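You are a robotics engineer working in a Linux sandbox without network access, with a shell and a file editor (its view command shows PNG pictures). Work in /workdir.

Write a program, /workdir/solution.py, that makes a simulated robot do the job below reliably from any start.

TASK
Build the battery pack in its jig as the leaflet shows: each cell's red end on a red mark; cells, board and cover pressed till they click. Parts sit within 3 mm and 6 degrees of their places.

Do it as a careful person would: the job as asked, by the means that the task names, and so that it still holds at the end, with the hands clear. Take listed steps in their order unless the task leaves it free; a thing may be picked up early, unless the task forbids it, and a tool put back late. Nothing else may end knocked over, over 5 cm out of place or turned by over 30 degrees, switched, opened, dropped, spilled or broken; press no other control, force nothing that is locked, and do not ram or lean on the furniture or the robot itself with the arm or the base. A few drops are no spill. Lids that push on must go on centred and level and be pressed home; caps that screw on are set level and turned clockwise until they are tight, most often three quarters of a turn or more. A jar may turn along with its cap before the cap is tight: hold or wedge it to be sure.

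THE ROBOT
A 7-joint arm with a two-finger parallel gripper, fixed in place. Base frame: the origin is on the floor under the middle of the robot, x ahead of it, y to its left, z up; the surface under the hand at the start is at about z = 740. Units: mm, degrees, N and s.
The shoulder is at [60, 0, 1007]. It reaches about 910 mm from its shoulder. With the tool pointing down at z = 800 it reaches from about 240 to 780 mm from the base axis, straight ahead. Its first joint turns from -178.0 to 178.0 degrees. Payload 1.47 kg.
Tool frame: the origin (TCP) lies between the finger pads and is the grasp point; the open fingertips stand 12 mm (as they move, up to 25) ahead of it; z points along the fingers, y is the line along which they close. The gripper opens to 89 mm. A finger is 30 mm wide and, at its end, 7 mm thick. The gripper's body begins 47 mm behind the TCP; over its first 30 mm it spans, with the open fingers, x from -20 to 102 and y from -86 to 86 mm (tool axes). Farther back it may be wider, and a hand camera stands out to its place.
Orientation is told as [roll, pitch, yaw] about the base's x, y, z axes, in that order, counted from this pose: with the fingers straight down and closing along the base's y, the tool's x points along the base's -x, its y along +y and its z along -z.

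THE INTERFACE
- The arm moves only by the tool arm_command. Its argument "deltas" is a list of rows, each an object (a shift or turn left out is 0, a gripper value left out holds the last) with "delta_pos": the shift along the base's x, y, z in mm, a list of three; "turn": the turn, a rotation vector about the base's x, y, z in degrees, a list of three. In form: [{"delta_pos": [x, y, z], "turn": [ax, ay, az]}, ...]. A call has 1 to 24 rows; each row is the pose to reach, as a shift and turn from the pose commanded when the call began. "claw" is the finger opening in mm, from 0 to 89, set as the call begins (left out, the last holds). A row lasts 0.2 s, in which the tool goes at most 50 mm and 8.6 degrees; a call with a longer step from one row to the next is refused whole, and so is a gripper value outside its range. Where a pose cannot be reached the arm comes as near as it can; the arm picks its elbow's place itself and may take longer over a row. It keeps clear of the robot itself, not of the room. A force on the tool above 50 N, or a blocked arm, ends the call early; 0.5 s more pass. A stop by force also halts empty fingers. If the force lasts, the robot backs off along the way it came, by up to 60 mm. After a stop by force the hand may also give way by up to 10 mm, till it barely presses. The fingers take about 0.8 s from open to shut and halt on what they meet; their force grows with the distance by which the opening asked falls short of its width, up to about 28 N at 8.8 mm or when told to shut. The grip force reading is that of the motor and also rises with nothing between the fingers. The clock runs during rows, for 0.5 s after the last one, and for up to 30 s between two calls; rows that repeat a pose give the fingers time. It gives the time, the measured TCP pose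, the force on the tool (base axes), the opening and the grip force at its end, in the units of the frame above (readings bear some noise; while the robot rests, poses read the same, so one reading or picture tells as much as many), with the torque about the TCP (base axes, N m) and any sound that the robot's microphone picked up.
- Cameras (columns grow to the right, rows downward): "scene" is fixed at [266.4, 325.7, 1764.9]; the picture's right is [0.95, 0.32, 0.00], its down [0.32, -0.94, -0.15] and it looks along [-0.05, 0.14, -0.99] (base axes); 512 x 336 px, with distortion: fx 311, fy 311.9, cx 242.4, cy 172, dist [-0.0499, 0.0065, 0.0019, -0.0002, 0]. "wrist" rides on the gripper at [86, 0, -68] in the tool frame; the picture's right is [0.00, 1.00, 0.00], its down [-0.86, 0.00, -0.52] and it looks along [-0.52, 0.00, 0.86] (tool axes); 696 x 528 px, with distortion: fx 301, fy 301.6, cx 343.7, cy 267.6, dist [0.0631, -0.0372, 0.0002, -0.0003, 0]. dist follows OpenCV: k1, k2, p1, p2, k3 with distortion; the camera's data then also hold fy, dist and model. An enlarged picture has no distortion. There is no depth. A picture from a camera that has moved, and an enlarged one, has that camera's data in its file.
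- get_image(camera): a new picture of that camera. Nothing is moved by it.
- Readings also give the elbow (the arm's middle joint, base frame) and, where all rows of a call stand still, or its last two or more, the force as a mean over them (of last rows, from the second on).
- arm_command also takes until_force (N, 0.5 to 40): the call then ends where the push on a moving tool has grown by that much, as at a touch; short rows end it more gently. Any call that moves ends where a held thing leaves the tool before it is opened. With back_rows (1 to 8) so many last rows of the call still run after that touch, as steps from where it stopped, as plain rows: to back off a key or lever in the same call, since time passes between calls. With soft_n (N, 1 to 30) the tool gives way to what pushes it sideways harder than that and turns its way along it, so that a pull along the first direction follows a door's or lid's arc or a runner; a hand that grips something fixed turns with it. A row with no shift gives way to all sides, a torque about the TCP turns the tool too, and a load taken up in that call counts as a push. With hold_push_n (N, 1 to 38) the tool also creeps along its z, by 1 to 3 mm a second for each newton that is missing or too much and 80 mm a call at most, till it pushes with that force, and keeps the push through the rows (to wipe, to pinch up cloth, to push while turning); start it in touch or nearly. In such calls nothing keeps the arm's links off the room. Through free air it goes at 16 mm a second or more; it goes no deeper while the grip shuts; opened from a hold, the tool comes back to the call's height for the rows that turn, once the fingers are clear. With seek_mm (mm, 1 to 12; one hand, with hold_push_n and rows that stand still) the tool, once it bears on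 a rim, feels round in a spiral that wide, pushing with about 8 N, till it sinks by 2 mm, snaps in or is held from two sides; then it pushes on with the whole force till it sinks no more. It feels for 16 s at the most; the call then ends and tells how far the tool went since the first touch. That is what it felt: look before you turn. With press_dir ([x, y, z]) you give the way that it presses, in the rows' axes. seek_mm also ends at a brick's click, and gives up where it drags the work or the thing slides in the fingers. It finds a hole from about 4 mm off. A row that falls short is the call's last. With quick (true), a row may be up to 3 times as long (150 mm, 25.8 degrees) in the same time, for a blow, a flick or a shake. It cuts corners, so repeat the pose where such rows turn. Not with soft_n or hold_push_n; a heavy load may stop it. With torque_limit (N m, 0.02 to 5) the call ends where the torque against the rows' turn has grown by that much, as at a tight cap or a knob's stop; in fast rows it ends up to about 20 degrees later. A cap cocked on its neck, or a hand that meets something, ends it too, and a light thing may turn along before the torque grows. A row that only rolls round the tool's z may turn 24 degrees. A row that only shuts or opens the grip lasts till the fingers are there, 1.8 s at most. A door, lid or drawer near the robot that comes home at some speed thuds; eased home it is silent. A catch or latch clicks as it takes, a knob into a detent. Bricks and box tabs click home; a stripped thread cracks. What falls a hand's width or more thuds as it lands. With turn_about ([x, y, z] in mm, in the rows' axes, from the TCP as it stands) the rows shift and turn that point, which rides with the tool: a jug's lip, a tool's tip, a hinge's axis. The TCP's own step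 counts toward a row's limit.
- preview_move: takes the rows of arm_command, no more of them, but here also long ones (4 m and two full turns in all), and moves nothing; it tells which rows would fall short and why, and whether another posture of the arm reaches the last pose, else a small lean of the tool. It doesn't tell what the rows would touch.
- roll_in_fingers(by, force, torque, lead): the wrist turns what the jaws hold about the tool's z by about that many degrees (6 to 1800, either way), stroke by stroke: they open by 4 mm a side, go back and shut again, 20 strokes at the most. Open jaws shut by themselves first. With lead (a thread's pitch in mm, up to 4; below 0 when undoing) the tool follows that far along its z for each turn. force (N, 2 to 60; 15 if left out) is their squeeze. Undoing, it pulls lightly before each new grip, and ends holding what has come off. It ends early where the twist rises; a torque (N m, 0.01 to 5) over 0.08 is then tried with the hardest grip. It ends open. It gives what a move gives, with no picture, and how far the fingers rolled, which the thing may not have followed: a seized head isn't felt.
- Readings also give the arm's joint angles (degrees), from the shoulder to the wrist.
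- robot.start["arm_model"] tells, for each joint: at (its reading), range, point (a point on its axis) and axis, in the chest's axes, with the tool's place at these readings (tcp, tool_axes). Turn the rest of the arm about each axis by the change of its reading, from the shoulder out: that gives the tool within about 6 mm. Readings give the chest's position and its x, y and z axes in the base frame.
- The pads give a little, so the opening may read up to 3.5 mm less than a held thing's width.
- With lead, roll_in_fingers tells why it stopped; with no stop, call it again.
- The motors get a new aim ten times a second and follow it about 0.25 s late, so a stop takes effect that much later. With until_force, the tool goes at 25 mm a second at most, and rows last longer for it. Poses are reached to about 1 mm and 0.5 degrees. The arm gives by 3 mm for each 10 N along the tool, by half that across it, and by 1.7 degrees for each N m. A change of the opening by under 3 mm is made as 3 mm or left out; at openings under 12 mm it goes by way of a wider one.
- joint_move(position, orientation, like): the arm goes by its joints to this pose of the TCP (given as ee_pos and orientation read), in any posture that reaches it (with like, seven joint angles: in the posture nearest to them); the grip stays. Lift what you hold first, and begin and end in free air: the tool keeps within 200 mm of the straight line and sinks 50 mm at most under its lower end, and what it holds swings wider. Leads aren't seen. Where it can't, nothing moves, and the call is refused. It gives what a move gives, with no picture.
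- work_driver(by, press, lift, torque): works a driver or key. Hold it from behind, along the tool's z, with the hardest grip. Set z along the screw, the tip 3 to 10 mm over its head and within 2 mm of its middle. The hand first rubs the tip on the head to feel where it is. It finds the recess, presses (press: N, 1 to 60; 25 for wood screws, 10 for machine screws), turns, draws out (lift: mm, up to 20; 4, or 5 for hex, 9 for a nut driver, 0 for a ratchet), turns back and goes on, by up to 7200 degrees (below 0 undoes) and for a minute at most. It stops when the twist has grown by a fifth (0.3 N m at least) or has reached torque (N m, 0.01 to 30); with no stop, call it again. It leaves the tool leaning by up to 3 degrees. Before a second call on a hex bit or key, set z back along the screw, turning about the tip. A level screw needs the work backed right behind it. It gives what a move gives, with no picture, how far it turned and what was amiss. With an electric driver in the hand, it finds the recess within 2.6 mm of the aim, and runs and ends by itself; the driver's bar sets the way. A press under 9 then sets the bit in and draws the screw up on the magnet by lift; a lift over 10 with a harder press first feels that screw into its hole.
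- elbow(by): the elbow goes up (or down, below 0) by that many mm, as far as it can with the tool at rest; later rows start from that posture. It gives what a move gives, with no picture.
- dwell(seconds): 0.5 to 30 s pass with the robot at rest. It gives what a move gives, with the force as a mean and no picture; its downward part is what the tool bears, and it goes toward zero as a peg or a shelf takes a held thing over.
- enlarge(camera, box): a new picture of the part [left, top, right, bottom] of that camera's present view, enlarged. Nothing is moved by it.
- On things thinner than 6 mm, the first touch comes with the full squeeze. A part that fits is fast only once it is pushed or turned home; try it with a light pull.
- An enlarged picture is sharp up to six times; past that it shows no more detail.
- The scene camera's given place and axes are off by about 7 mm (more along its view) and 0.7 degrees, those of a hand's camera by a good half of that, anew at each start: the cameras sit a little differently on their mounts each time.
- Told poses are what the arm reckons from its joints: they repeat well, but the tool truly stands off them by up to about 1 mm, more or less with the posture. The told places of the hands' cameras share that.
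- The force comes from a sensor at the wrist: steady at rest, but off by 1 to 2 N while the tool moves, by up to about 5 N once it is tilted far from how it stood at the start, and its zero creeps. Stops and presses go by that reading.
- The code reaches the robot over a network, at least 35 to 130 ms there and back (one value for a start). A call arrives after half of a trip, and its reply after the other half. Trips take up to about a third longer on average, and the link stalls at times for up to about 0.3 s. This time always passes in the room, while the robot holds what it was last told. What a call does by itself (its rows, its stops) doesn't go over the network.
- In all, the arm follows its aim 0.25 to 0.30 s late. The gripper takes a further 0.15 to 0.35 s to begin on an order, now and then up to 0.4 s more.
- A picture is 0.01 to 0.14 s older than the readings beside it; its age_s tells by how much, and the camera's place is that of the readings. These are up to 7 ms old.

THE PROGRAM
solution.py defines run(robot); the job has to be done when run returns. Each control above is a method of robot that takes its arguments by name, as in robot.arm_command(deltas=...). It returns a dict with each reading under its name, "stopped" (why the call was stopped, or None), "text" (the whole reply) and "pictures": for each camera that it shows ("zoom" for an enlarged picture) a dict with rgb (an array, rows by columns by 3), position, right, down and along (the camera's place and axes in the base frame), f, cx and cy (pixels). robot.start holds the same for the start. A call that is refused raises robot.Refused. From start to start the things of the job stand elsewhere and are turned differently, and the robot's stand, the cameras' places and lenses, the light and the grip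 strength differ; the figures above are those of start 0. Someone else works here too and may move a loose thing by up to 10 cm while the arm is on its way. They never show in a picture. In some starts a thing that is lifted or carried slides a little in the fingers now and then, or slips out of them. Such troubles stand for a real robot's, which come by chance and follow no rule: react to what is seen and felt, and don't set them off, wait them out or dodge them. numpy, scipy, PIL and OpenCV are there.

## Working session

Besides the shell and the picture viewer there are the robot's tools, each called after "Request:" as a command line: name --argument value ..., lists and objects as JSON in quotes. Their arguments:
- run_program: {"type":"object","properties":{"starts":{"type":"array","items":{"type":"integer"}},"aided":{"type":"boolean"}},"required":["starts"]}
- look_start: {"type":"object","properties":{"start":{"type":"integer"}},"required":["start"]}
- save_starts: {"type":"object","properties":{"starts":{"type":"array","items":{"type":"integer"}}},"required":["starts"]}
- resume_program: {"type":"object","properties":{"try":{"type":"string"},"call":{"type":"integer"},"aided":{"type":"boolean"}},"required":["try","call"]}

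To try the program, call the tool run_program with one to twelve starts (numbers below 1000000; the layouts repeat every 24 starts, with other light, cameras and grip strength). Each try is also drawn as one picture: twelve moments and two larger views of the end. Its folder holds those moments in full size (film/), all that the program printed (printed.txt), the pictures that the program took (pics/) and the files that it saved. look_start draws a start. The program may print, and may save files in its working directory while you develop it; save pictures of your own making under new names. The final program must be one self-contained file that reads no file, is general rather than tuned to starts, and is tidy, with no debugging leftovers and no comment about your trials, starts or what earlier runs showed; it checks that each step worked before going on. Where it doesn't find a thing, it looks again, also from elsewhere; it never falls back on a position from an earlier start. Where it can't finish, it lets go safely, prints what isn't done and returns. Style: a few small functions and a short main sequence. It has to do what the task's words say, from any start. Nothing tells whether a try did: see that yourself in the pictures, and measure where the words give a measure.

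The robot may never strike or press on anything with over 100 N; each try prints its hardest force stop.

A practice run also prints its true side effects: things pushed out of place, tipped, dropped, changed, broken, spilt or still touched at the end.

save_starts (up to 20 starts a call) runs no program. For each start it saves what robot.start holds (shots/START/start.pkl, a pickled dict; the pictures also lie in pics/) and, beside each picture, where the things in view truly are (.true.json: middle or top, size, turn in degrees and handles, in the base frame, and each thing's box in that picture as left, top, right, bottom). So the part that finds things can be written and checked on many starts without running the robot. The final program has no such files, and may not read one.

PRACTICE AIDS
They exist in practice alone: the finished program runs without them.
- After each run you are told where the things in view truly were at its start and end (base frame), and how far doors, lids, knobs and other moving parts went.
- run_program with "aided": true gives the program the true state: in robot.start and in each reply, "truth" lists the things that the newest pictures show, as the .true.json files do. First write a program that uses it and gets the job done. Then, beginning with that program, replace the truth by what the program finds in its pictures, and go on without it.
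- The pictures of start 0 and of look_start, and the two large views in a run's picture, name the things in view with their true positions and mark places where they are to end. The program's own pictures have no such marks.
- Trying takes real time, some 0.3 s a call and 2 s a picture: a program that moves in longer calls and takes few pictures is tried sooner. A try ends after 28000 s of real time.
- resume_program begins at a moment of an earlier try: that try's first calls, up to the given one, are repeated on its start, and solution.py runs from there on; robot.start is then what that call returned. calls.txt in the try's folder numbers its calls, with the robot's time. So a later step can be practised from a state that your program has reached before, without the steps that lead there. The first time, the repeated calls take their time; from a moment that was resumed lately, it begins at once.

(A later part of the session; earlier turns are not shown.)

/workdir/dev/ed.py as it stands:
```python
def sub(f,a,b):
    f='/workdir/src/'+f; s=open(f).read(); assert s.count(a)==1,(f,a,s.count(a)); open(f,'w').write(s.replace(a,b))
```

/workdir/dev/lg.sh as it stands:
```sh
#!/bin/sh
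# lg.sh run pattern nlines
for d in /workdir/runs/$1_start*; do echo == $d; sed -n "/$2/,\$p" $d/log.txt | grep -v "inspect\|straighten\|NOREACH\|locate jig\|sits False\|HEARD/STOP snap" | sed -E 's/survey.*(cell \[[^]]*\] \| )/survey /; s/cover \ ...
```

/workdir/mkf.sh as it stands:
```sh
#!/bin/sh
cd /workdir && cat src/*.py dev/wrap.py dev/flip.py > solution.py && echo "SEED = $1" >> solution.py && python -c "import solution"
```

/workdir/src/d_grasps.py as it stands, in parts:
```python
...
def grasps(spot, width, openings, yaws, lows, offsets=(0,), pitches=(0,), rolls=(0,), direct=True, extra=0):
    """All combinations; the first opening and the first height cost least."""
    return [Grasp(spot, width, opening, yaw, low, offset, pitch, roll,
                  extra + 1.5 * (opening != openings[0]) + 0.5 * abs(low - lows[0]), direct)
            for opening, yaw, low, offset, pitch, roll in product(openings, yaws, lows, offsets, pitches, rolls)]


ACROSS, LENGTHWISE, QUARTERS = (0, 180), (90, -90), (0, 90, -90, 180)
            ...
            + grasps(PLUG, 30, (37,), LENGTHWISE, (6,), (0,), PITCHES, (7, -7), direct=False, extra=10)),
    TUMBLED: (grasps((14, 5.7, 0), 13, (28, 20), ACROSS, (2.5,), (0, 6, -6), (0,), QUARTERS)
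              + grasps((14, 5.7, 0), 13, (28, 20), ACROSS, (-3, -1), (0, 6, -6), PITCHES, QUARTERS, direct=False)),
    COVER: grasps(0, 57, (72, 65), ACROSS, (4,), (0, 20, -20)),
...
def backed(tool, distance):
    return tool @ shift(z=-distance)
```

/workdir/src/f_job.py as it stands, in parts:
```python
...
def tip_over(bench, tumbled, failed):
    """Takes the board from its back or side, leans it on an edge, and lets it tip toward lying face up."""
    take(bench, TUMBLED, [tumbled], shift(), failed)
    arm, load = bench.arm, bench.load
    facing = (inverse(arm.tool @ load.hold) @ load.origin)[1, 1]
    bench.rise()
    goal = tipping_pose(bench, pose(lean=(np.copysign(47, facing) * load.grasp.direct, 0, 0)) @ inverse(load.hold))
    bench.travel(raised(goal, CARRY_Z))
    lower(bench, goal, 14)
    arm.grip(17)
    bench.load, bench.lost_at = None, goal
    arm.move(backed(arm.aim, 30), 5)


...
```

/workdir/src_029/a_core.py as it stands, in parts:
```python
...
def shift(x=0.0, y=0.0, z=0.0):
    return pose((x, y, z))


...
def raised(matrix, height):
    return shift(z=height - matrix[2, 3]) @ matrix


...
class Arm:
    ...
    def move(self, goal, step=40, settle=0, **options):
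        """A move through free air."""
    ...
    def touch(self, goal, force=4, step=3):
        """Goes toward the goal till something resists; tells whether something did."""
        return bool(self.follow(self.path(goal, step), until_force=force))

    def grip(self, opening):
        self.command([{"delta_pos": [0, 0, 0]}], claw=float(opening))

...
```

View /workdir/pics/a.png

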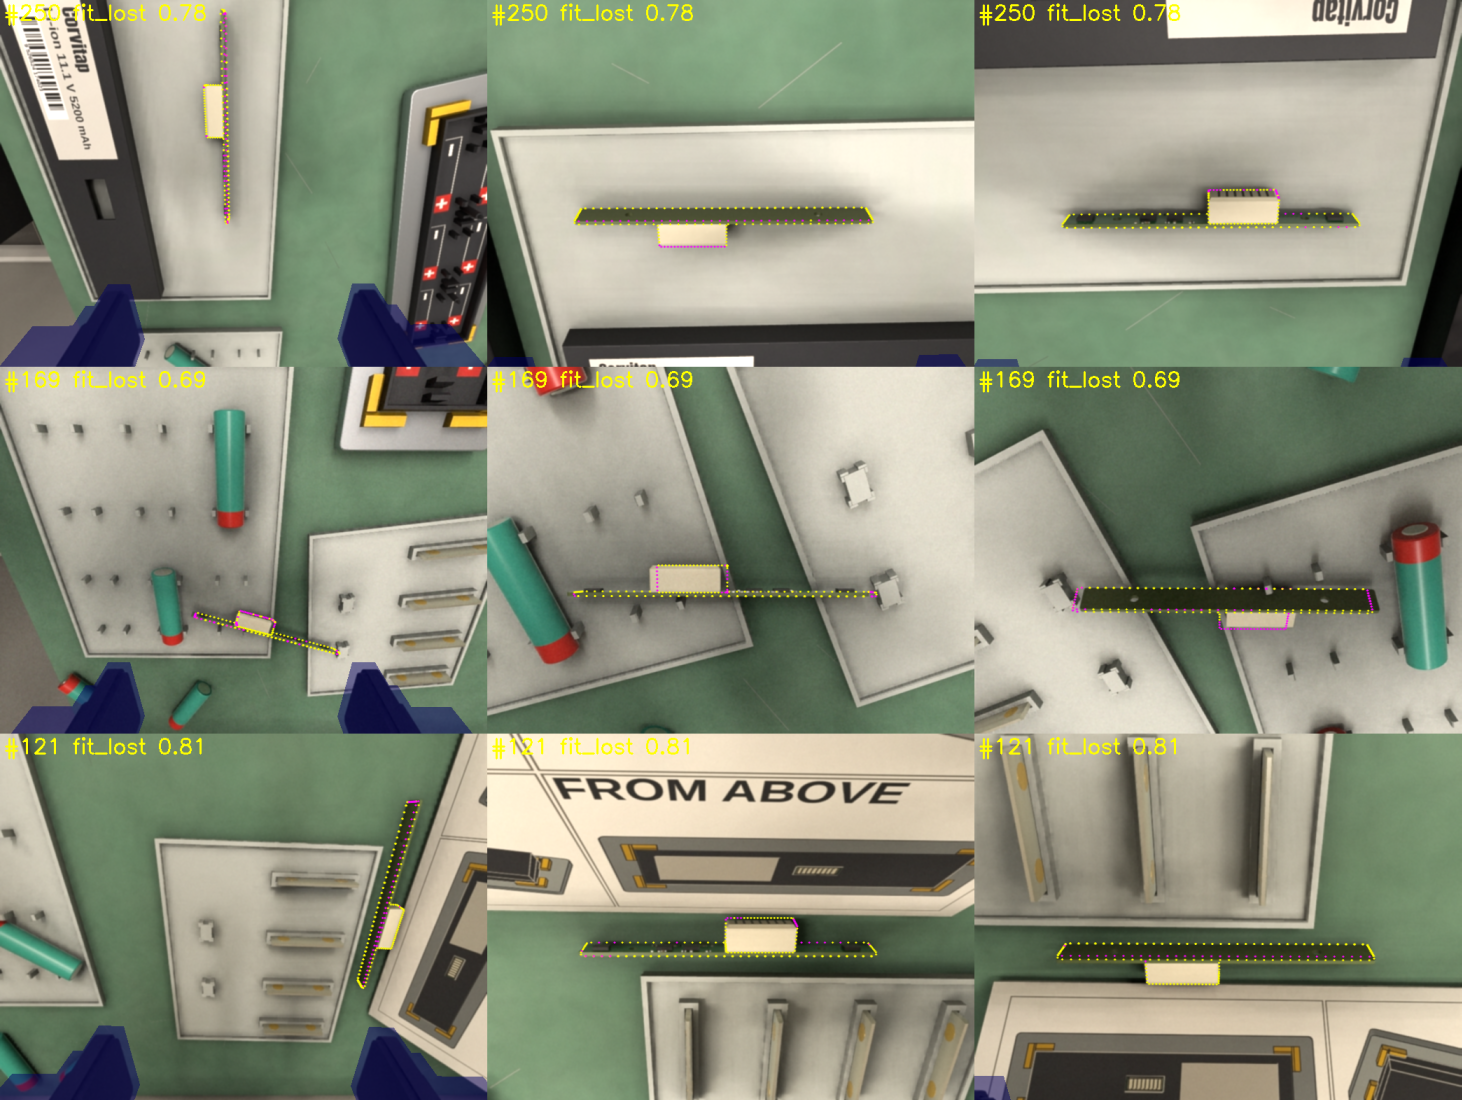

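```bash
cd /workdir/dev && python - <<'E'
from ed import sub
sub('d_grasps.py','''(grasps((14, 5.7, 0), 13, (28, 20), ACROSS, (2.5,),''','''(grasps((14, 5.7, 0), 12.4, (28, 20), ACROSS, (0,),''')
sub('d_grasps.py','''+ grasps((14, 5.7, 0), 13, (28, 20)''','''+ grasps((14, 5.7, 0), 12.4, (28, 20)''')
sub('f_job.py','''    arm.grip(17)
    bench.load, bench.lost_at = None, goal
    arm.move(backed(arm.aim, 30), 5)
''','''    arm.move(shift(z=1.5) @ arm.aim)
    arm.grip(17)
    bench.load, bench.lost_at = None, goal
    arm.touch(raised(backed(arm.aim, 26), arm.aim[2, 3] + 1), 6)
''')
E
../mkf.sh 0
```

```text
(no output)
```

Request:
run_program --starts '[11,10,6]'

```text
start 11: the program ran to its end; ended at 451 s after 368 calls; force stops 0; side effects: none; picture: runs/033_start11/film.png
truly, at the start (base frame, mm): battery jig middle [495.0, -60.0, 749.0], turned -90.0 degrees; battery shell middle [372.0, 29.0, 756.0], turned -92.0 degrees; contact plate middle [546.0, -255.0, 753.0], turned -83.0 degrees; contact plate middle [552.0, -297.0, 753.0], turned -83.0 degrees; contact plate middle [557.0, -339.0, 753.0], turned -83.0 degrees; contact plate middle [562.0, -380.0, 753.0], turned -83.0 degrees; protection board middle [472.0, -361.0, 757.0], turned 77.0 degrees; battery cover middle [284.0, 32.0, 751.0], turned -92.0 degrees; lithium cell middle [602.0, -144.0, 749.0], turned -36.0 degrees; lithium cell middle [233.0, -417.0, 749.0], turned 126.0 degrees; lithium cell middle [332.0, -130.0, 749.0], turned 13.0 degrees; lithium cell middle [330.0, -305.0, 753.0], turned -90.0 degrees; lithium cell middle [382.0, -205.0, 753.0], turned -90.0 degrees; lithium cell middle [335.0, -429.0, 749.0], turned -123.0 degrees; print key middle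 [617.0, 210.0, 831.0], slid to -0.0 (shut 0.0, open 2.0); shell tray middle [328.0, 30.0, 743.0], turned -92.0 degrees
truly, at the end (base frame, mm): battery jig middle [495.0, -60.0, 749.0], turned -90.0 degrees; battery shell middle [495.0, -60.0, 764.0], turned -90.0 degrees; contact plate middle [545.0, -257.0, 753.0], turned -85.0 degrees; contact plate middle [549.0, -299.0, 753.0], turned -85.0 degrees; contact plate middle [553.0, -339.0, 753.0], turned -85.0 degrees; contact plate middle [557.0, -383.0, 753.0], turned -85.0 degrees; protection board middle [524.0, -332.0, 750.0], turned 5.0 degrees; battery cover middle [284.0, 32.0, 751.0], turned -92.0 degrees; lithium cell middle [233.0, -417.0, 749.0], turned 126.0 degrees; lithium cell middle [332.0, -130.0, 749.0], turned 13.0 degrees; lithium cell middle [330.0, -305.0, 753.0], turned -90.0 degrees; lithium cell middle [382.0, -205.0, 753.0], turned -90.0 degrees; lithium cell middle [335.0, -429.0, 749.0], turned -123.0 degrees; plate tray middle [519.0, -322.0, 746.0], turned -85.0 degrees; cell tray middle [330.0, -255.0, 747.0], turned -90.0 degrees; battery leaflet middle [754.0, -146.0, 873.0], turned -88.0 degrees
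truly, parts that move: print key slides from 0 (shut) to 2 (open) mm: -0 at the start, -0 to -0 on the way, -0 at the end
Trouble: test drop
Trouble: the fingers did not shut on the tumbled board
Trouble: the fingers did not shut on the tumbled board
Trouble: the fingers did not shut on the tumbled board
Trouble: the fingers did not shut on the tumbled board
Not done: board

start 10: the program ran to its end; ended at 348 s after 277 calls; force stops 0; side effects: none; picture: runs/033_start10/film.png
truly, at the start (base frame, mm): battery jig middle [556.0, -129.0, 749.0], turned -78.0 degrees; battery shell middle [359.0, -66.0, 756.0], turned -89.0 degrees; contact plate middle [552.0, -341.0, 753.0], turned -91.0 degrees; contact plate middle [551.0, -383.0, 753.0], turned -91.0 degrees; contact plate middle [551.0, -425.0, 753.0], turned -91.0 degrees; contact plate middle [550.0, -467.0, 753.0], turned -91.0 degrees; protection board middle [636.0, -441.0, 746.0], turned -85.0 degrees; battery cover middle [271.0, -67.0, 751.0], turned -89.0 degrees; lithium cell middle [318.0, -408.0, 753.0], turned -178.0 degrees; lithium cell middle [320.0, -481.0, 749.0], turned -172.0 degrees; lithium cell middle [397.0, -526.0, 749.0], turned 171.0 degrees; lithium cell middle [484.0, -540.0, 749.0], turned 112.0 degrees; lithium cell middle [318.0, -286.0, 753.0], turned -51.0 degrees; lithium cell middle [386.0, -395.0, 753.0], turned 91.0 degrees; cell tray middle [334.0, -346.0, 747.0], turned -89.0 degrees
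truly, at the end (base frame, mm): battery jig middle [556.0, -129.0, 749.0], turned -78.0 degrees; battery shell middle [556.0, -129.0, 764.0], turned -78.0 degrees; contact plate middle [552.0, -341.0, 753.0], turned -91.0 degrees; contact plate middle [551.0, -383.0, 753.0], turned -91.0 degrees; contact plate middle [551.0, -425.0, 753.0], turned -91.0 degrees; protection board middle [274.0, -209.0, 749.0], turned -166.0 degrees; battery cover middle [271.0, -67.0, 751.0], turned -89.0 degrees; lithium cell middle [318.0, -408.0, 753.0], turned -178.0 degrees; lithium cell middle [320.0, -481.0, 749.0], turned -172.0 degrees; lithium cell middle [397.0, -526.0, 749.0], turned 171.0 degrees; lithium cell middle [484.0, -540.0, 749.0], turned 112.0 degrees; lithium cell middle [318.0, -286.0, 753.0], turned -51.0 degrees; lithium cell middle [386.0, -395.0, 753.0], turned 91.0 degrees; cell tray middle [334.0, -346.0, 747.0], turned -89.0 degrees; shell tray middle [315.0, -67.0, 743.0], turned -89.0 degrees; plate tray middle [519.0, -403.0, 746.0], turned -91.0 degrees
truly, parts that move: print key slides from 0 (shut) to 2 (open) mm: -0 at the start, -0 to -0 on the way, -0 at the end
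Trouble: test drop
Trouble: the fingers met something at the tumbled board
Trouble: the fingers met something at the tumbled board
Trouble: the fingers met something at the tumbled board
Trouble: the fingers met something at the tumbled board
Not done: board

start 6: the program ran to its end; ended at 610 s after 490 calls; force stops 0; side effects: none; picture: runs/033_start6/film.png
truly, at the start (base frame, mm): battery jig middle [3.0, 598.0, 749.0], turned 167.0 degrees; battery shell middle [-30.0, 436.0, 756.0], turned 1.0 degrees; contact plate middle [299.0, 636.0, 753.0], turned -2.0 degrees; contact plate middle [341.0, 635.0, 753.0], turned -2.0 degrees; contact plate middle [383.0, 634.0, 753.0], turned -2.0 degrees; protection board middle [188.0, 497.0, 746.0], turned 0.0 degrees; battery cover middle [-29.0, 348.0, 751.0], turned 1.0 degrees; lithium cell middle [306.0, 433.0, 753.0], turned -126.0 degrees; lithium cell middle [209.0, 364.0, 753.0], turned -103.0 degrees; lithium cell middle [425.0, 289.0, 749.0], turned -178.0 degrees; lithium cell middle [433.0, 434.0, 749.0], turned -48.0 degrees; lithium cell middle [431.0, 361.0, 749.0], turned 9.0 degrees; lithium cell middle [278.0, 265.0, 749.0], turned -6.0 degrees; cell tray middle [255.0, 380.0, 747.0], turned 0.0 degrees
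truly, at the end (base frame, mm): battery jig middle [3.0, 598.0, 749.0], turned 167.0 degrees; battery shell middle [3.0, 598.0, 764.0], turned -12.0 degrees; contact plate middle [257.0, 638.0, 753.0], turned -2.0 degrees; contact plate middle [299.0, 636.0, 753.0], turned -2.0 degrees; contact plate middle [341.0, 635.0, 753.0], turned -2.0 degrees; contact plate middle [383.0, 634.0, 753.0], turned -2.0 degrees; protection board middle [9.0, 612.0, 761.0], turned -10.0 degrees; battery cover middle [-29.0, 348.0, 751.0], turned 1.0 degrees; lithium cell middle [306.0, 433.0, 753.0], turned -126.0 degrees; lithium cell middle [209.0, 364.0, 753.0], turned -103.0 degrees; lithium cell middle [425.0, 289.0, 749.0], turned -178.0 degrees; lithium cell middle [433.0, 434.0, 749.0], turned -48.0 degrees; lithium cell middle [431.0, 361.0, 749.0], turned 9.0 degrees; lithium cell middle [278.0, 265.0, 749.0], turned -6.0 degrees; plate tray middle [319.0, 604.0, 746.0], turned -2.0 degrees; battery leaflet middle [165.0, 809.0, 873.0], turned -1.0 degrees
truly, parts that move: print key slides from 0 (shut) to 2 (open) mm: -0 at the start, -0 to -0 on the way, -0 at the end
Trouble: test drop
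Trouble: the fingers met something at the board
Trouble: a move was stopped: stopped in row 4: the held thing left the tool; the commanded pose is now the measured one
Trouble: the board does not lie in its seat
Trouble: no board is in sight and in reach
Not done: board
```

```bash
cd /workdir/dev && ./lg.sh 033 DROP 30 | grep -v "locate tumbled\|survey $"
```

```text
== /workdir/runs/033_start10
   95 #82 DROP [-362.4   89.3   57.8  -34.1   46.1  -53.5]
   95 #82 >>> Trouble: test drop
  140 #119   find_lost (array([-383.4,   68.1,   12.2,   -7.7,   36.4,  -76.1]), [-0.02, -0.6, 0.8])
  159 #130   touch True tool-goal [ 0.9 -4.   5.4] z 774.7
  159 #130 >>> Trouble: the fingers met something at the tumbled board
  211 #170   find_lost (array([-383.3,   68.3,   12.1,   -9.6,   42. ,  -76.8]), [-0.0, -0.68, 0.73])
  223 #178   touch True tool-goal [ 0.8 -3.4  5.3] z 774.7
  223 #178 >>> Trouble: the fingers met something at the tumbled board
  274 #218   find_lost (array([-383.4,   68.1,   11.7,   -7.1,   34.3,  -76.1]), [-0.02, -0.57, 0.82])
  285 #226   touch True tool-goal [ 0.8 -2.9  4.6] z 774.3
  285 #226 >>> Trouble: the fingers met something at the tumbled board
  325 #263   find_lost (array([-382.6,   68.1,   11.1,   -9. ,   41.5,  -75.9]), [-0.02, -0.68, 0.74])
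  346 #276   touch True tool-goal [ 0.7 -3.4  4.7] z 774.3
  346 #276 >>> Trouble: the fingers met something at the tumbled board
  347 #277 >>> Not done: board
== /workdir/runs/033_start11
   88 #82 DROP [-189.4  200.6   50.9  -10.7  -53.4 -101.3]
   88 #82 >>> Trouble: test drop
  128 #120   find_lost (array([-169.8,  211.6,   13.8,   27.5,  155.8,  -99.8]), [-0.0, -0.37, -0.93])
  141 #129   took tumbled board w 13.2 cost 29.4 direct [ 20.    5.7 -25.5   0.    0.    0. ] dev [ 0.2  0.  -0.5] room 45 stretch 338
  142 #131   tipping [-275.  400.   14.    0.   -0. -135.] stretch 449
  151 #135   touch True tool-goal [ 0.2 -0.5 17.4] z 770.3
  174 #153   find_lost (array([-269.1,  395. ,    7.9,  104.6,  119. , -128.9]), [-0.02, -0.37, -0.93])
  194 #164   took tumbled board w 13.2 cost 27.0 direct [ 14.    5.7 -25.5  -0.    0.  180. ] dev [ 0.4  0.  -0.1] room 44 stretch 508
  196 #167   tipping [-175.  325.   14.    0.    0.   90.] stretch 424
  205 #171   touch True tool-goal [-0.2 -0.2 33.4] z 786.5
  247 #205   find_lost (array([-159.9,  323.4,   16.7,    8.2,  -88.6,   95.3]), [-0.0, -1.0, 0.02])
  264 #215 >>> Trouble: the fingers did not shut on the tumbled board
  301 #253   find_lost (array([-161.3,  323.6,   16.4,    8. ,  -88.8,   95.2]), [-0.0, -1.0, 0.01])
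  318 #263 >>> Trouble: the fingers did not shut on the tumbled board
  360 #301   find_lost (array([-163.2,  323.5,   16.3,    7.9,  -88.6,   95.1]), [0.0, -1.0, 0.02])
  378 #311 >>> Trouble: the fingers did not shut on the tumbled board
  424 #351   find_lost (array([-163.8,  324.2,   13.3,   -4. ,   52.2,  -85. ]), [-0.01, -0.79, 0.61])
  449 #367 >>> Trouble: the fingers did not shut on the tumbled board
  450 #368 >>> Not done: board
== /workdir/runs/033_start6
   92 #82 DROP [-217.   409.2   57.9   48.1    8.3    9.8]
   92 #82 >>> Trouble: test drop
  104 #92 survey board [-223  449   -2   -5] | 
  129 #112   locate board share 0.80 [-223.   447.1   -0.    -0.    -0.    -5.4] moved [ 0.1 -1.4  2.  -1.7  0.3 -0. ]
  134 #114   touch True tool-goal [ 0.3 -1.   5.6] z 777.9
  134 #114 >>> Trouble: the fingers met something at the board
  147 #125 survey board [-223  448   -1   -5] | 
  170 #144   locate board share 0.63 [-223.   447.    -0.     0.     0.    -5.2] moved [-0.2 -0.8  0.7 -3.2 -0.2 -0.1]
  176 #147   took board w 30.1 cost 10.5 STAGE [ 14.   -5.1  33.3  30.    0.  -90. ] dev [0.2 0.  0.5] room 20 stretch 540
  187 #152   touch True tool-goal [-0.  -0.   2.9] z 778.5
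  196 #161   locate board share 0.63 [-529.4  188.9    4.    -0.     0.     0.7] moved [ 0.2  0.2  0.   0.   0.  -0. ]
  202 #164   took board w 11.9 cost 0.0 direct [14.   0.  28.5  0.   0.   0. ] dev [-0.3  0.  -0.2] room 64 stretch 366
  204 #167    HEARD/STOP None stopped in row 4: the held thing left the tool; the commanded pose is now the measured one [ 0.  -0.5  0.3] [118.4, 25.5, -25.0, 108.7, 14.0
  206 #167 >>> Trouble: a move was stopped: stopped in row 4: the held thing left the tool; the commanded pose is now the measured one
  214 #177 survey board [-521  246    0    4] | 
  236 #197   locate board share 0.59 [-519.9  245.     0.    -0.     0.     4.3] moved [ 1.1 -0.7 -0.3  0.4  0.4 -0.2]
  242 #200   took board w 11.9 cost 4.3 direct [ 14.    5.1  32.1  -9.    0.  180. ] dev [0.  0.  0.2] room 56 stretch 465
  246 #204   hold board share 0.74 [-1.5  1.2 -0.5  0.1  0.3 -0.1] w 11.9 
  251 #206   touch True tool-goal [0.4 0.5 5.8] z 809.0
  253 #210   hold board share 0.73 [-1.5  1.2 -0.3  0.   0.4 -0.2] w 11.9 
  258 #212   touch True tool-goal [0.1 0.7 5.9] z 809.1
  260 #216   hold board share 0.73 [-1.4  1.6 -0.8  0.   0.3 -0.2] w 11.9 
  265 #218   touch True tool-goal [0.3 0.8 5.3] z 808.5
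  267 #222   hold board share 0.79 [-1.5  1.6 -0.6  0.   0.2 -0.1] w 11.9 
  272 #224   touch True tool-goal [0.2 1.  5.9] z 809.1
  275 #228   hold board share 0.65 [-1.3  1.5 -0.7  0.   0.5 -0. ] w 11.9 
  279 #230   touch True tool-goal [0.1 1.1 6. ] z 809.2
  282 #234   hold board share 0.66 [-1.7  1.2 -0.7  0.   0.6 -0. ] w 11.9 
  285 #236   touch True tool-goal [ 0.2  0.2 13.3] z 816.5
  287 #240   hold board share 0.00 [ 0.  0.  0. -0.  0.  0.] w 0.0 
```

```bash
cd /workdir; ls; wc -l src/*.py; cat src/a_core.py src/b_models.py
```

```text
dev
mk.sh
mkd.sh
mkf.sh
mont.py
pics
runs
shots
solution.py
src
src_029
start0
  179 src/a_core.py
  141 src/b_models.py
  205 src/c_view.py
   80 src/d_grasps.py
  274 src/e_bench.py
  367 src/f_job.py
 1246 total
"""Builds the battery pack in its jig: shell, four contact plates, six cells, board, cover.

Poses are 4 x 4 matrices in the base frame; lengths are in mm and angles in degrees.
"""
from contextlib import suppress
from dataclasses import dataclass
from itertools import product

import cv2
import numpy as np
from scipy.optimize import least_squares
from scipy.spatial import ConvexHull
from scipy.spatial.transform import Rotation

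BENCH_Z = 740.0
SHOULDER = np.array([60.0, 0.0, 1007.0])
UP = np.array([0.0, 0.0, 1.0])
DOWNWARD = np.diag([-1.0, 1.0, -1.0, 1.0])


class Trouble(Exception):
    """A step did not work as it should."""


# ---------------------------------------------------------------- poses

def pose(position=(0, 0, 0), yaw=0.0, lean=(0, 0, 0)):
    """A turn about z, then a lean (rotation vector), then a shift."""
    result = np.eye(4)
    result[:3, :3] = (Rotation.from_rotvec(lean, degrees=True)
                      * Rotation.from_rotvec(UP * yaw, degrees=True)).as_matrix()
    result[:3, 3] = position
    return result


def split(matrix):
    """The position, yaw and lean that pose() would take to give this matrix."""
    axis = np.cross(UP, matrix[:3, 2])
    sine = np.linalg.norm(axis)
    lean = axis * np.degrees(np.arctan2(sine, matrix[2, 2])) / max(sine, 1e-9)
    level = pose(lean=-lean) @ matrix
    return matrix[:3, 3].copy(), np.degrees(np.arctan2(level[1, 0], level[0, 0])), lean


def shift(x=0.0, y=0.0, z=0.0):
    return pose((x, y, z))


def inverse(matrix):
    return np.linalg.inv(matrix)


def carry(matrix, points):
    return np.asarray(points, float) @ matrix[:3, :3].T + matrix[:3, 3]


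def rotation_between(start, end):
    return Rotation.from_matrix(end[:3, :3] @ start[:3, :3].T).as_rotvec(degrees=True)


def apart(one, other):
    """The distance and the angle between two poses."""
    return np.linalg.norm(one[:3, 3] - other[:3, 3]), np.linalg.norm(rotation_between(one, other))


def wrap(angle):
    return (angle + 180) % 360 - 180


def azimuth(point):
    return np.degrees(np.arctan2(point[1] - SHOULDER[1], point[0] - SHOULDER[0]))


def raised(matrix, height):
    return shift(z=height - matrix[2, 3]) @ matrix


def fingertip(opening):
    """How far the fingertips stand ahead of the TCP."""
    return np.interp(opening, [0, 6, 13, 25, 30, 40, 57, 70, 89],
                     [24.8, 25.2, 25.5, 25.5, 25.2, 24.4, 22, 19, 12.2])


# ---------------------------------------------------------------- the arm

class Arm:
    """Moves the tool to absolute poses and keeps the latest readings."""

    def __init__(self, robot):
        self.robot, self.reading, self.snaps = robot, robot.start, 0
        self.aim = self.tool

    @property
    def tool(self):
        result = shift(*self.reading["ee_pos"])
        result[:3, :3] = Rotation.from_euler("xyz", self.reading["orientation"], degrees=True).as_matrix()
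        return result @ DOWNWARD

    @property
    def opening(self):
        return self.reading["gripper_width"]

    def command(self, rows, **options):
        self.reading = self.robot.arm_command(deltas=rows, **options)
        self.snaps += any(word in str(self.reading.get("heard")) for word in ("snap", "click"))
        return self.reading["stopped"]

    def twist_to(self, goal):
        """The turn about the vertical that leaves the last joint nearest its middle, and that joint's angle."""
        here = self.reading["joint angles"][6] + wrap(azimuth(goal[:3, 3]) - azimuth(self.aim[:3, 3]))
        joint = wrap(here - split(goal @ DOWNWARD)[1] + split(self.aim @ DOWNWARD)[1])
        return here - joint, joint

    def path(self, goal, step):
        (start, yaw, lean), (end, _, end_lean) = split(self.aim @ DOWNWARD), split(goal @ DOWNWARD)
        twist = self.twist_to(goal)[0]
        if abs(wrap(twist)) < 20:
            twist = wrap(twist)
        count = max(np.linalg.norm(end - start) / step, np.hypot(twist, np.linalg.norm(end_lean - lean)) / 7.5, 1)
        return [pose(start + t * (end - start), yaw + t * twist, lean + t * (end_lean - lean)) @ DOWNWARD
                for t in np.linspace(0, 1, int(np.ceil(count)) + 1)[1:]]

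    def rows(self, poses):
        return [{"delta_pos": (p[:3, 3] - self.aim[:3, 3]).tolist(), "turn": rotation_between(self.aim, p).tolist()}
                for p in poses]

    def follow(self, poses, **options):
        """Runs through the poses; tells why it was stopped, if it was."""
        for first in range(0, len(poses), 22):
            part = poses[first:first + 22]
            stopped = self.command(self.rows(part), **options)
            if stopped:
                line = part[-1][:3, 3] - self.aim[:3, 3]
                gone = (self.tool[:3, 3] - self.aim[:3, 3]) @ line / max(line @ line, 1e-6)
                on_line = shift(*(gone * line)) @ self.aim
                self.aim = on_line if max(apart(on_line, self.tool)) < 2.5 else self.tool
                return stopped
            self.aim = part[-1]
        return None

    def move(self, goal, step=40, settle=0, **options):
        """A move through free air."""
        for _ in range(3):
            stopped = self.follow(self.path(goal, step) + [goal] * settle, **options)
            if stopped:
                raise Trouble("a move was stopped: " + stopped)
            if max(apart(self.tool, goal)) < 2:
                drift = 0.3 * (self.tool[:3, 3] - goal[:3, 3])
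                self.aim = shift(*drift) @ goal @ pose(lean=0.3 * goal[:3, :3].T @ rotation_between(goal, self.tool))
                return
            self.aim = self.tool
        raise Trouble("a pose is out of reach")

    def touch(self, goal, force=4, step=3):
        """Goes toward the goal till something resists; tells whether something did."""
        return bool(self.follow(self.path(goal, step), until_force=force))

    def grip(self, opening):
        self.command([{"delta_pos": [0, 0, 0]}], claw=float(opening))

    def is_twisted(self):
        """Whether the elbow has wandered far aside or the wrist has flipped."""
        joints = self.reading["joint angles"]
        return abs(joints[2]) > 55 or abs(joints[4]) > 100

    def reaches(self, goal):
        poses = self.path(goal, 40)[1::2] + [goal]
        return "would fall short" not in self.robot.preview_move(deltas=self.rows(poses[-24:]))

    def unwind(self, goal):
        """Goes to the goal by the joints, ending with the elbow straight above the arm."""
        heading = azimuth(goal[:3, 3])
        like = [heading, 0, 0, 110, 0, 75, wrap(heading - split(goal @ DOWNWARD)[1] - 180)]
        angles = Rotation.from_matrix((goal @ DOWNWARD)[:3, :3]).as_euler("xyz", degrees=True)
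        self.reading = self.robot.joint_move(position=goal[:3, 3].tolist(), orientation=angles.tolist(),
                                             like=[float(angle) for angle in like])
        self.aim = self.tool


# ---------------------------------------------------------------- what things look like

# Ranges of log(red / green), log(blue / green), log brightness (once the mat reads MAT) and local contrast.
MAT = np.log([76.0, 100.0, 86.0])
COLOURS = {
    "red": ((0.35, 9), (-0.6, 9), (-9, 9)),
    "teal": ((-9, -0.48), (-0.3, 9), (-9, 9)),
    "green": ((-9, -0.45), (-9, -0.3), (-9, 9)),
    "olive": ((-0.4, 0.05), (-9, -0.24), (-9, 0.15)),
    "laminate": ((-9, 0.05), (-9, -0.22), (-9, 0.4), (-9, -0.05)),
    "gold": ((-0.12, 0.6), (-9, -0.38), (-9, 9)),
    "brass": ((-0.12, 9), (-9, -0.45)),
    "grey": ((-0.13, 0.3), (-0.3, 0.3), (-0.4, 9)),
    "white": ((-0.13, 0.3), (-0.3, 0.3), (0.05, 9)),
    "dark": ((-0.2, 0.4), (-0.3, 0.4), (-9, -0.1)),
    "shiny": ((-0.2, 0.35), (-0.5, 0.3), (-0.6, 9), (0.03, 9)),
    "any": ((-9, 9),),
}


def box(colour, x, y, z):
    """A convex body is a colour (None if it only stands in the way) and its corners."""
    return colour, np.array(list(product(x, y, z)), float)


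def rod(colour, x, radius, y=0.0, z=0.0):
    angles = np.radians(np.arange(5, 360, 10))
    return colour, np.array([(end, y + radius * np.cos(a), z + radius * np.sin(a)) for end in x for a in angles])


def span(middle, half):
    return middle - half, middle + half


def basin(x, y, floor, rim, height):
    """A floor with a rim of that width and height round it; x and y are half its length and width."""
    return ([box(None, (-x, x), (-y, y), (0, floor))]
            + [box(None, (-x, x), (side * y, side * (y - rim)), (0, height)) for side in SIDES]
            + [box(None, (side * x, side * (x - rim)), (-y, y), (0, height)) for side in SIDES])


def tray(x, y, fittings=()):
    return [box("grey", (-x, x), (-y, y), (0, 7))], basin(x, y, 4, 3.5, 7) + list(fittings)


def top_points(corners):
    """Points on the top of a box."""
    low, high = corners.min(axis=0), corners.max(axis=0)
    x, y = (np.linspace(low[k], high[k], int((high[k] - low[k]) / 2.5) + 2) for k in (0, 1))
    return np.array(list(product(x, y, high[2:])))


class Model:
    """The bodies that a thing is seen by and those that the hand has to avoid.

    height is that of its origin over the bench; freedom tells how far it may lie from a first estimate,
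    and turns are the ways in which it may have landed after a fall.
    """

    def __init__(self, name, look, bulk=(), height=0, cues=None, freedom=(3, 3, 0.3, 0.1, 0.1, 2), turns=()):
        self.name, self.look, self.bulk, self.height = name, look, bulk, height
        self.freedom, self.turns = freedom, turns
        self.cues = cues or {colour for colour, _ in look if colour}
        self.faces = [ConvexHull(corners).equations if np.linalg.matrix_rank(corners - corners[0], 0.01) == 3
                      else None for _, corners in look]
        self.corners = np.vstack([corners for _, corners in look])
        self.size = np.abs(self.corners).max(axis=0)
        self.tops = np.vstack([np.zeros((0, 3))] + [top_points(corners) for _, corners in bulk])

    def among(self, others):
        """This model, partly hidden by other models at the given poses in its frame."""
        screens = [(None, carry(where, corners)) for model, where in others for _, corners in model.bulk]
        return Model(self.name, self.look + screens, (), self.height, self.cues, self.freedom)


SIDES = (-1, 1)
SLOTS = (-103.5, -34.5, 34.5, 103.5)
BAYS = [(x, y) for y in (16.5, -16.5) for x in (-69, 0, 69)]
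SOCKETS = [(x, 32.5) for x in (-63, -21, 21, 63)]

BRACKETS = [box("gold", (i * x, i * 120.2), (j * y, j * 36.2), (0, 7))
            for i in SIDES for j in SIDES for x, y in ((113.2, 13), (97, 29.2))]
JIG = Model("jig", BRACKETS, BRACKETS + [box(None, (-132, 132), (-46, 46), (-12, 0))], 12)

MARKS = [box("red", span(x + 20.85, 7.2), span(y, 6.25), (2.6,)) for x, y in BAYS]
PLUSES = [box("white", span(x + 20.85, i), span(y, j), (2.6,)) for x, y in BAYS for i, j in ((4, 1.1), (1.1, 4))]
WALLS = box("dark", (-112.5, 112.5), (-28.5, 28.5), (0, 11))
PINS = [box(None, span(side * 42, 2.5), (-2.5, 2.5), (0, 24)) for side in SIDES]
MINUSES = [box("white", span(x - 20.15, 4), span(y, 1.1), (2.6,)) for x, y in BAYS]
CLIPS = [box(None, span(x, 16.5), (-6.5, 6.5), (0, 11)) for x in SLOTS]
SHELL = Model("shell", MARKS + PLUSES + MINUSES + [WALLS], basin(112.5, 28.5, 2.5, 2, 11) + CLIPS + PINS, 4,
              ["red", "dark"], (3, 3, 2, 0.3, 0.3, 2))
PRINT = Model("marks", MARKS + PLUSES, cues=["red"], freedom=(5, 5, 5, 1, 1, 2))

DISCS = [rod("brass", (i * 1.2,), 4.5, j * 16.5, 8.8) for i in SIDES for j in SIDES]
SHEET = box(None, (-1, 1), (-25.7, 25.7), (0, 17))
PLATE = Model("contact plate", DISCS + [SHEET], [SHEET], 4, freedom=(3, 3, 0.5, 0.3, 3, 2))
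TOPPLED = pose((-8.5, 0, 1.2), lean=(0, 90, 0))
FALLEN = Model("fallen plate", [(colour or "any", carry(TOPPLED, corners)) for colour, corners in PLATE.look],
               (), 0, ["brass"], (4, 4, 6, 15, 15, 5), [pose(lean=(0, lean, 0)) for lean in (0, 45, -45, 85, -85)])
RIDGE = Model("top of a plate", [box("shiny", (-1, 1), (-25.7, 25.7), (17,))])

CAN = [rod("teal", (-32.1, 21.9), 9.1), rod("red", (21.9, 31.9), 9.1)]
CELL = Model("cell", CAN, [box(None, span(0, 32.5), span(0, 9), span(0, 9))], 11, freedom=(3, 3, 4, 0.01, 6, 3))

STRIPS = [box("green", x, (-6.5, 6.5), (0, 1.6)) for x in ((-65, -1), (29, 65))]
CONNECTOR = box("grey", (-1, 29), (-6.3, 6.3), (1.6, 13))
CHIPS = [box("dark", span(x, 3.5), (-3, 3), (1.6, 2.6)) for x in (-56.2, -28.2, -16.2, 55)]
CONTACTS = [box("dark", span(14 + 3.5 * k, 0.5), (-4, 4), (13,)) for k in range(-3, 4)]
BOARD = Model("board", STRIPS + [CONNECTOR] + CHIPS + CONTACTS, STRIPS + [CONNECTOR], 2, ["green"],
              (4, 4, 6, 8, 8, 3))
ON_EDGE = pose((0, -0.8, 0), lean=(-90, 0, 0))
FACES = [box("any", (-65, 65), (-6.5, 6.5), (0, 1.6)), box("laminate", (-64, 64), (-6, 6), (0.2, 1.4)),
         box("olive", (-64.9, 64.9), (-6.4, 6.4), (0,)), ("any", CONNECTOR[1])]
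TUMBLED = Model("tumbled board", [(colour, carry(ON_EDGE, corners)) for colour, corners in FACES],
                (), 0, ["laminate"], (4, 4, 6, 15, 8, 3),
                [pose(yaw=yaw) @ pose(lean=(roll, 0, 0)) for yaw in (0, 180) for roll in (0, 90, -90, 180)])

LID = box("dark", (-112.5, 112.5), (-28.5, 28.5), (0, 15))
COVER = Model("cover", [LID, box("white", (-100.5, -16), (-20, 20), (15,))], [LID], 4, freedom=(3, 3, 2, 0.3, 0.3, 2))

SHELL_TRAY = Model("shell tray", *tray(125, 88))
PEGS = [box(None, span(x + i * 24, 2), span(y + j * 11, 1.5), (0, 14))
        for x in (-50, 50) for y in (-52, 0, 52) for i in SIDES for j in SIDES]
CELL_TRAY = Model("cell tray", *tray(108, 88, PEGS))
HOLDERS = ([box(None, span(x, 4), span(y, 29), (0, 10)) for x, y in SOCKETS]
           + [box(None, span(side * 22, 6), span(-41, 6), (0, 12)) for side in SIDES])
PLATE_TRAY = Model("plate tray", *tray(85, 73, HOLDERS))
LEAFLET = Model("leaflet", [box("grey", (-210, 210), (0, 40), (0,))])
PAGE = Model("page", [("grey", np.array([(x, z / 2, z) for x in (-210, 210) for z in (0, 120)], float))],
             freedom=(40, 5, 0.1, 0.5, 0.1, 3))


def fingers(opening, margin=0.8):
    """The fingers in the tool's frame, as boxes."""
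    inner, tip = opening / 2 - margin, fingertip(opening) + margin
    pieces = ((15, 7, 0, 12), (15, 10, 12, 22), (16, 22, 22, 45), (18, 42, 45, 75))
    return [box(None, span(0, x + margin), (side * inner, side * (inner + thick + 2 * margin)), (tip - far, tip - near))
            for side in SIDES for x, thick, near, far in pieces]
```

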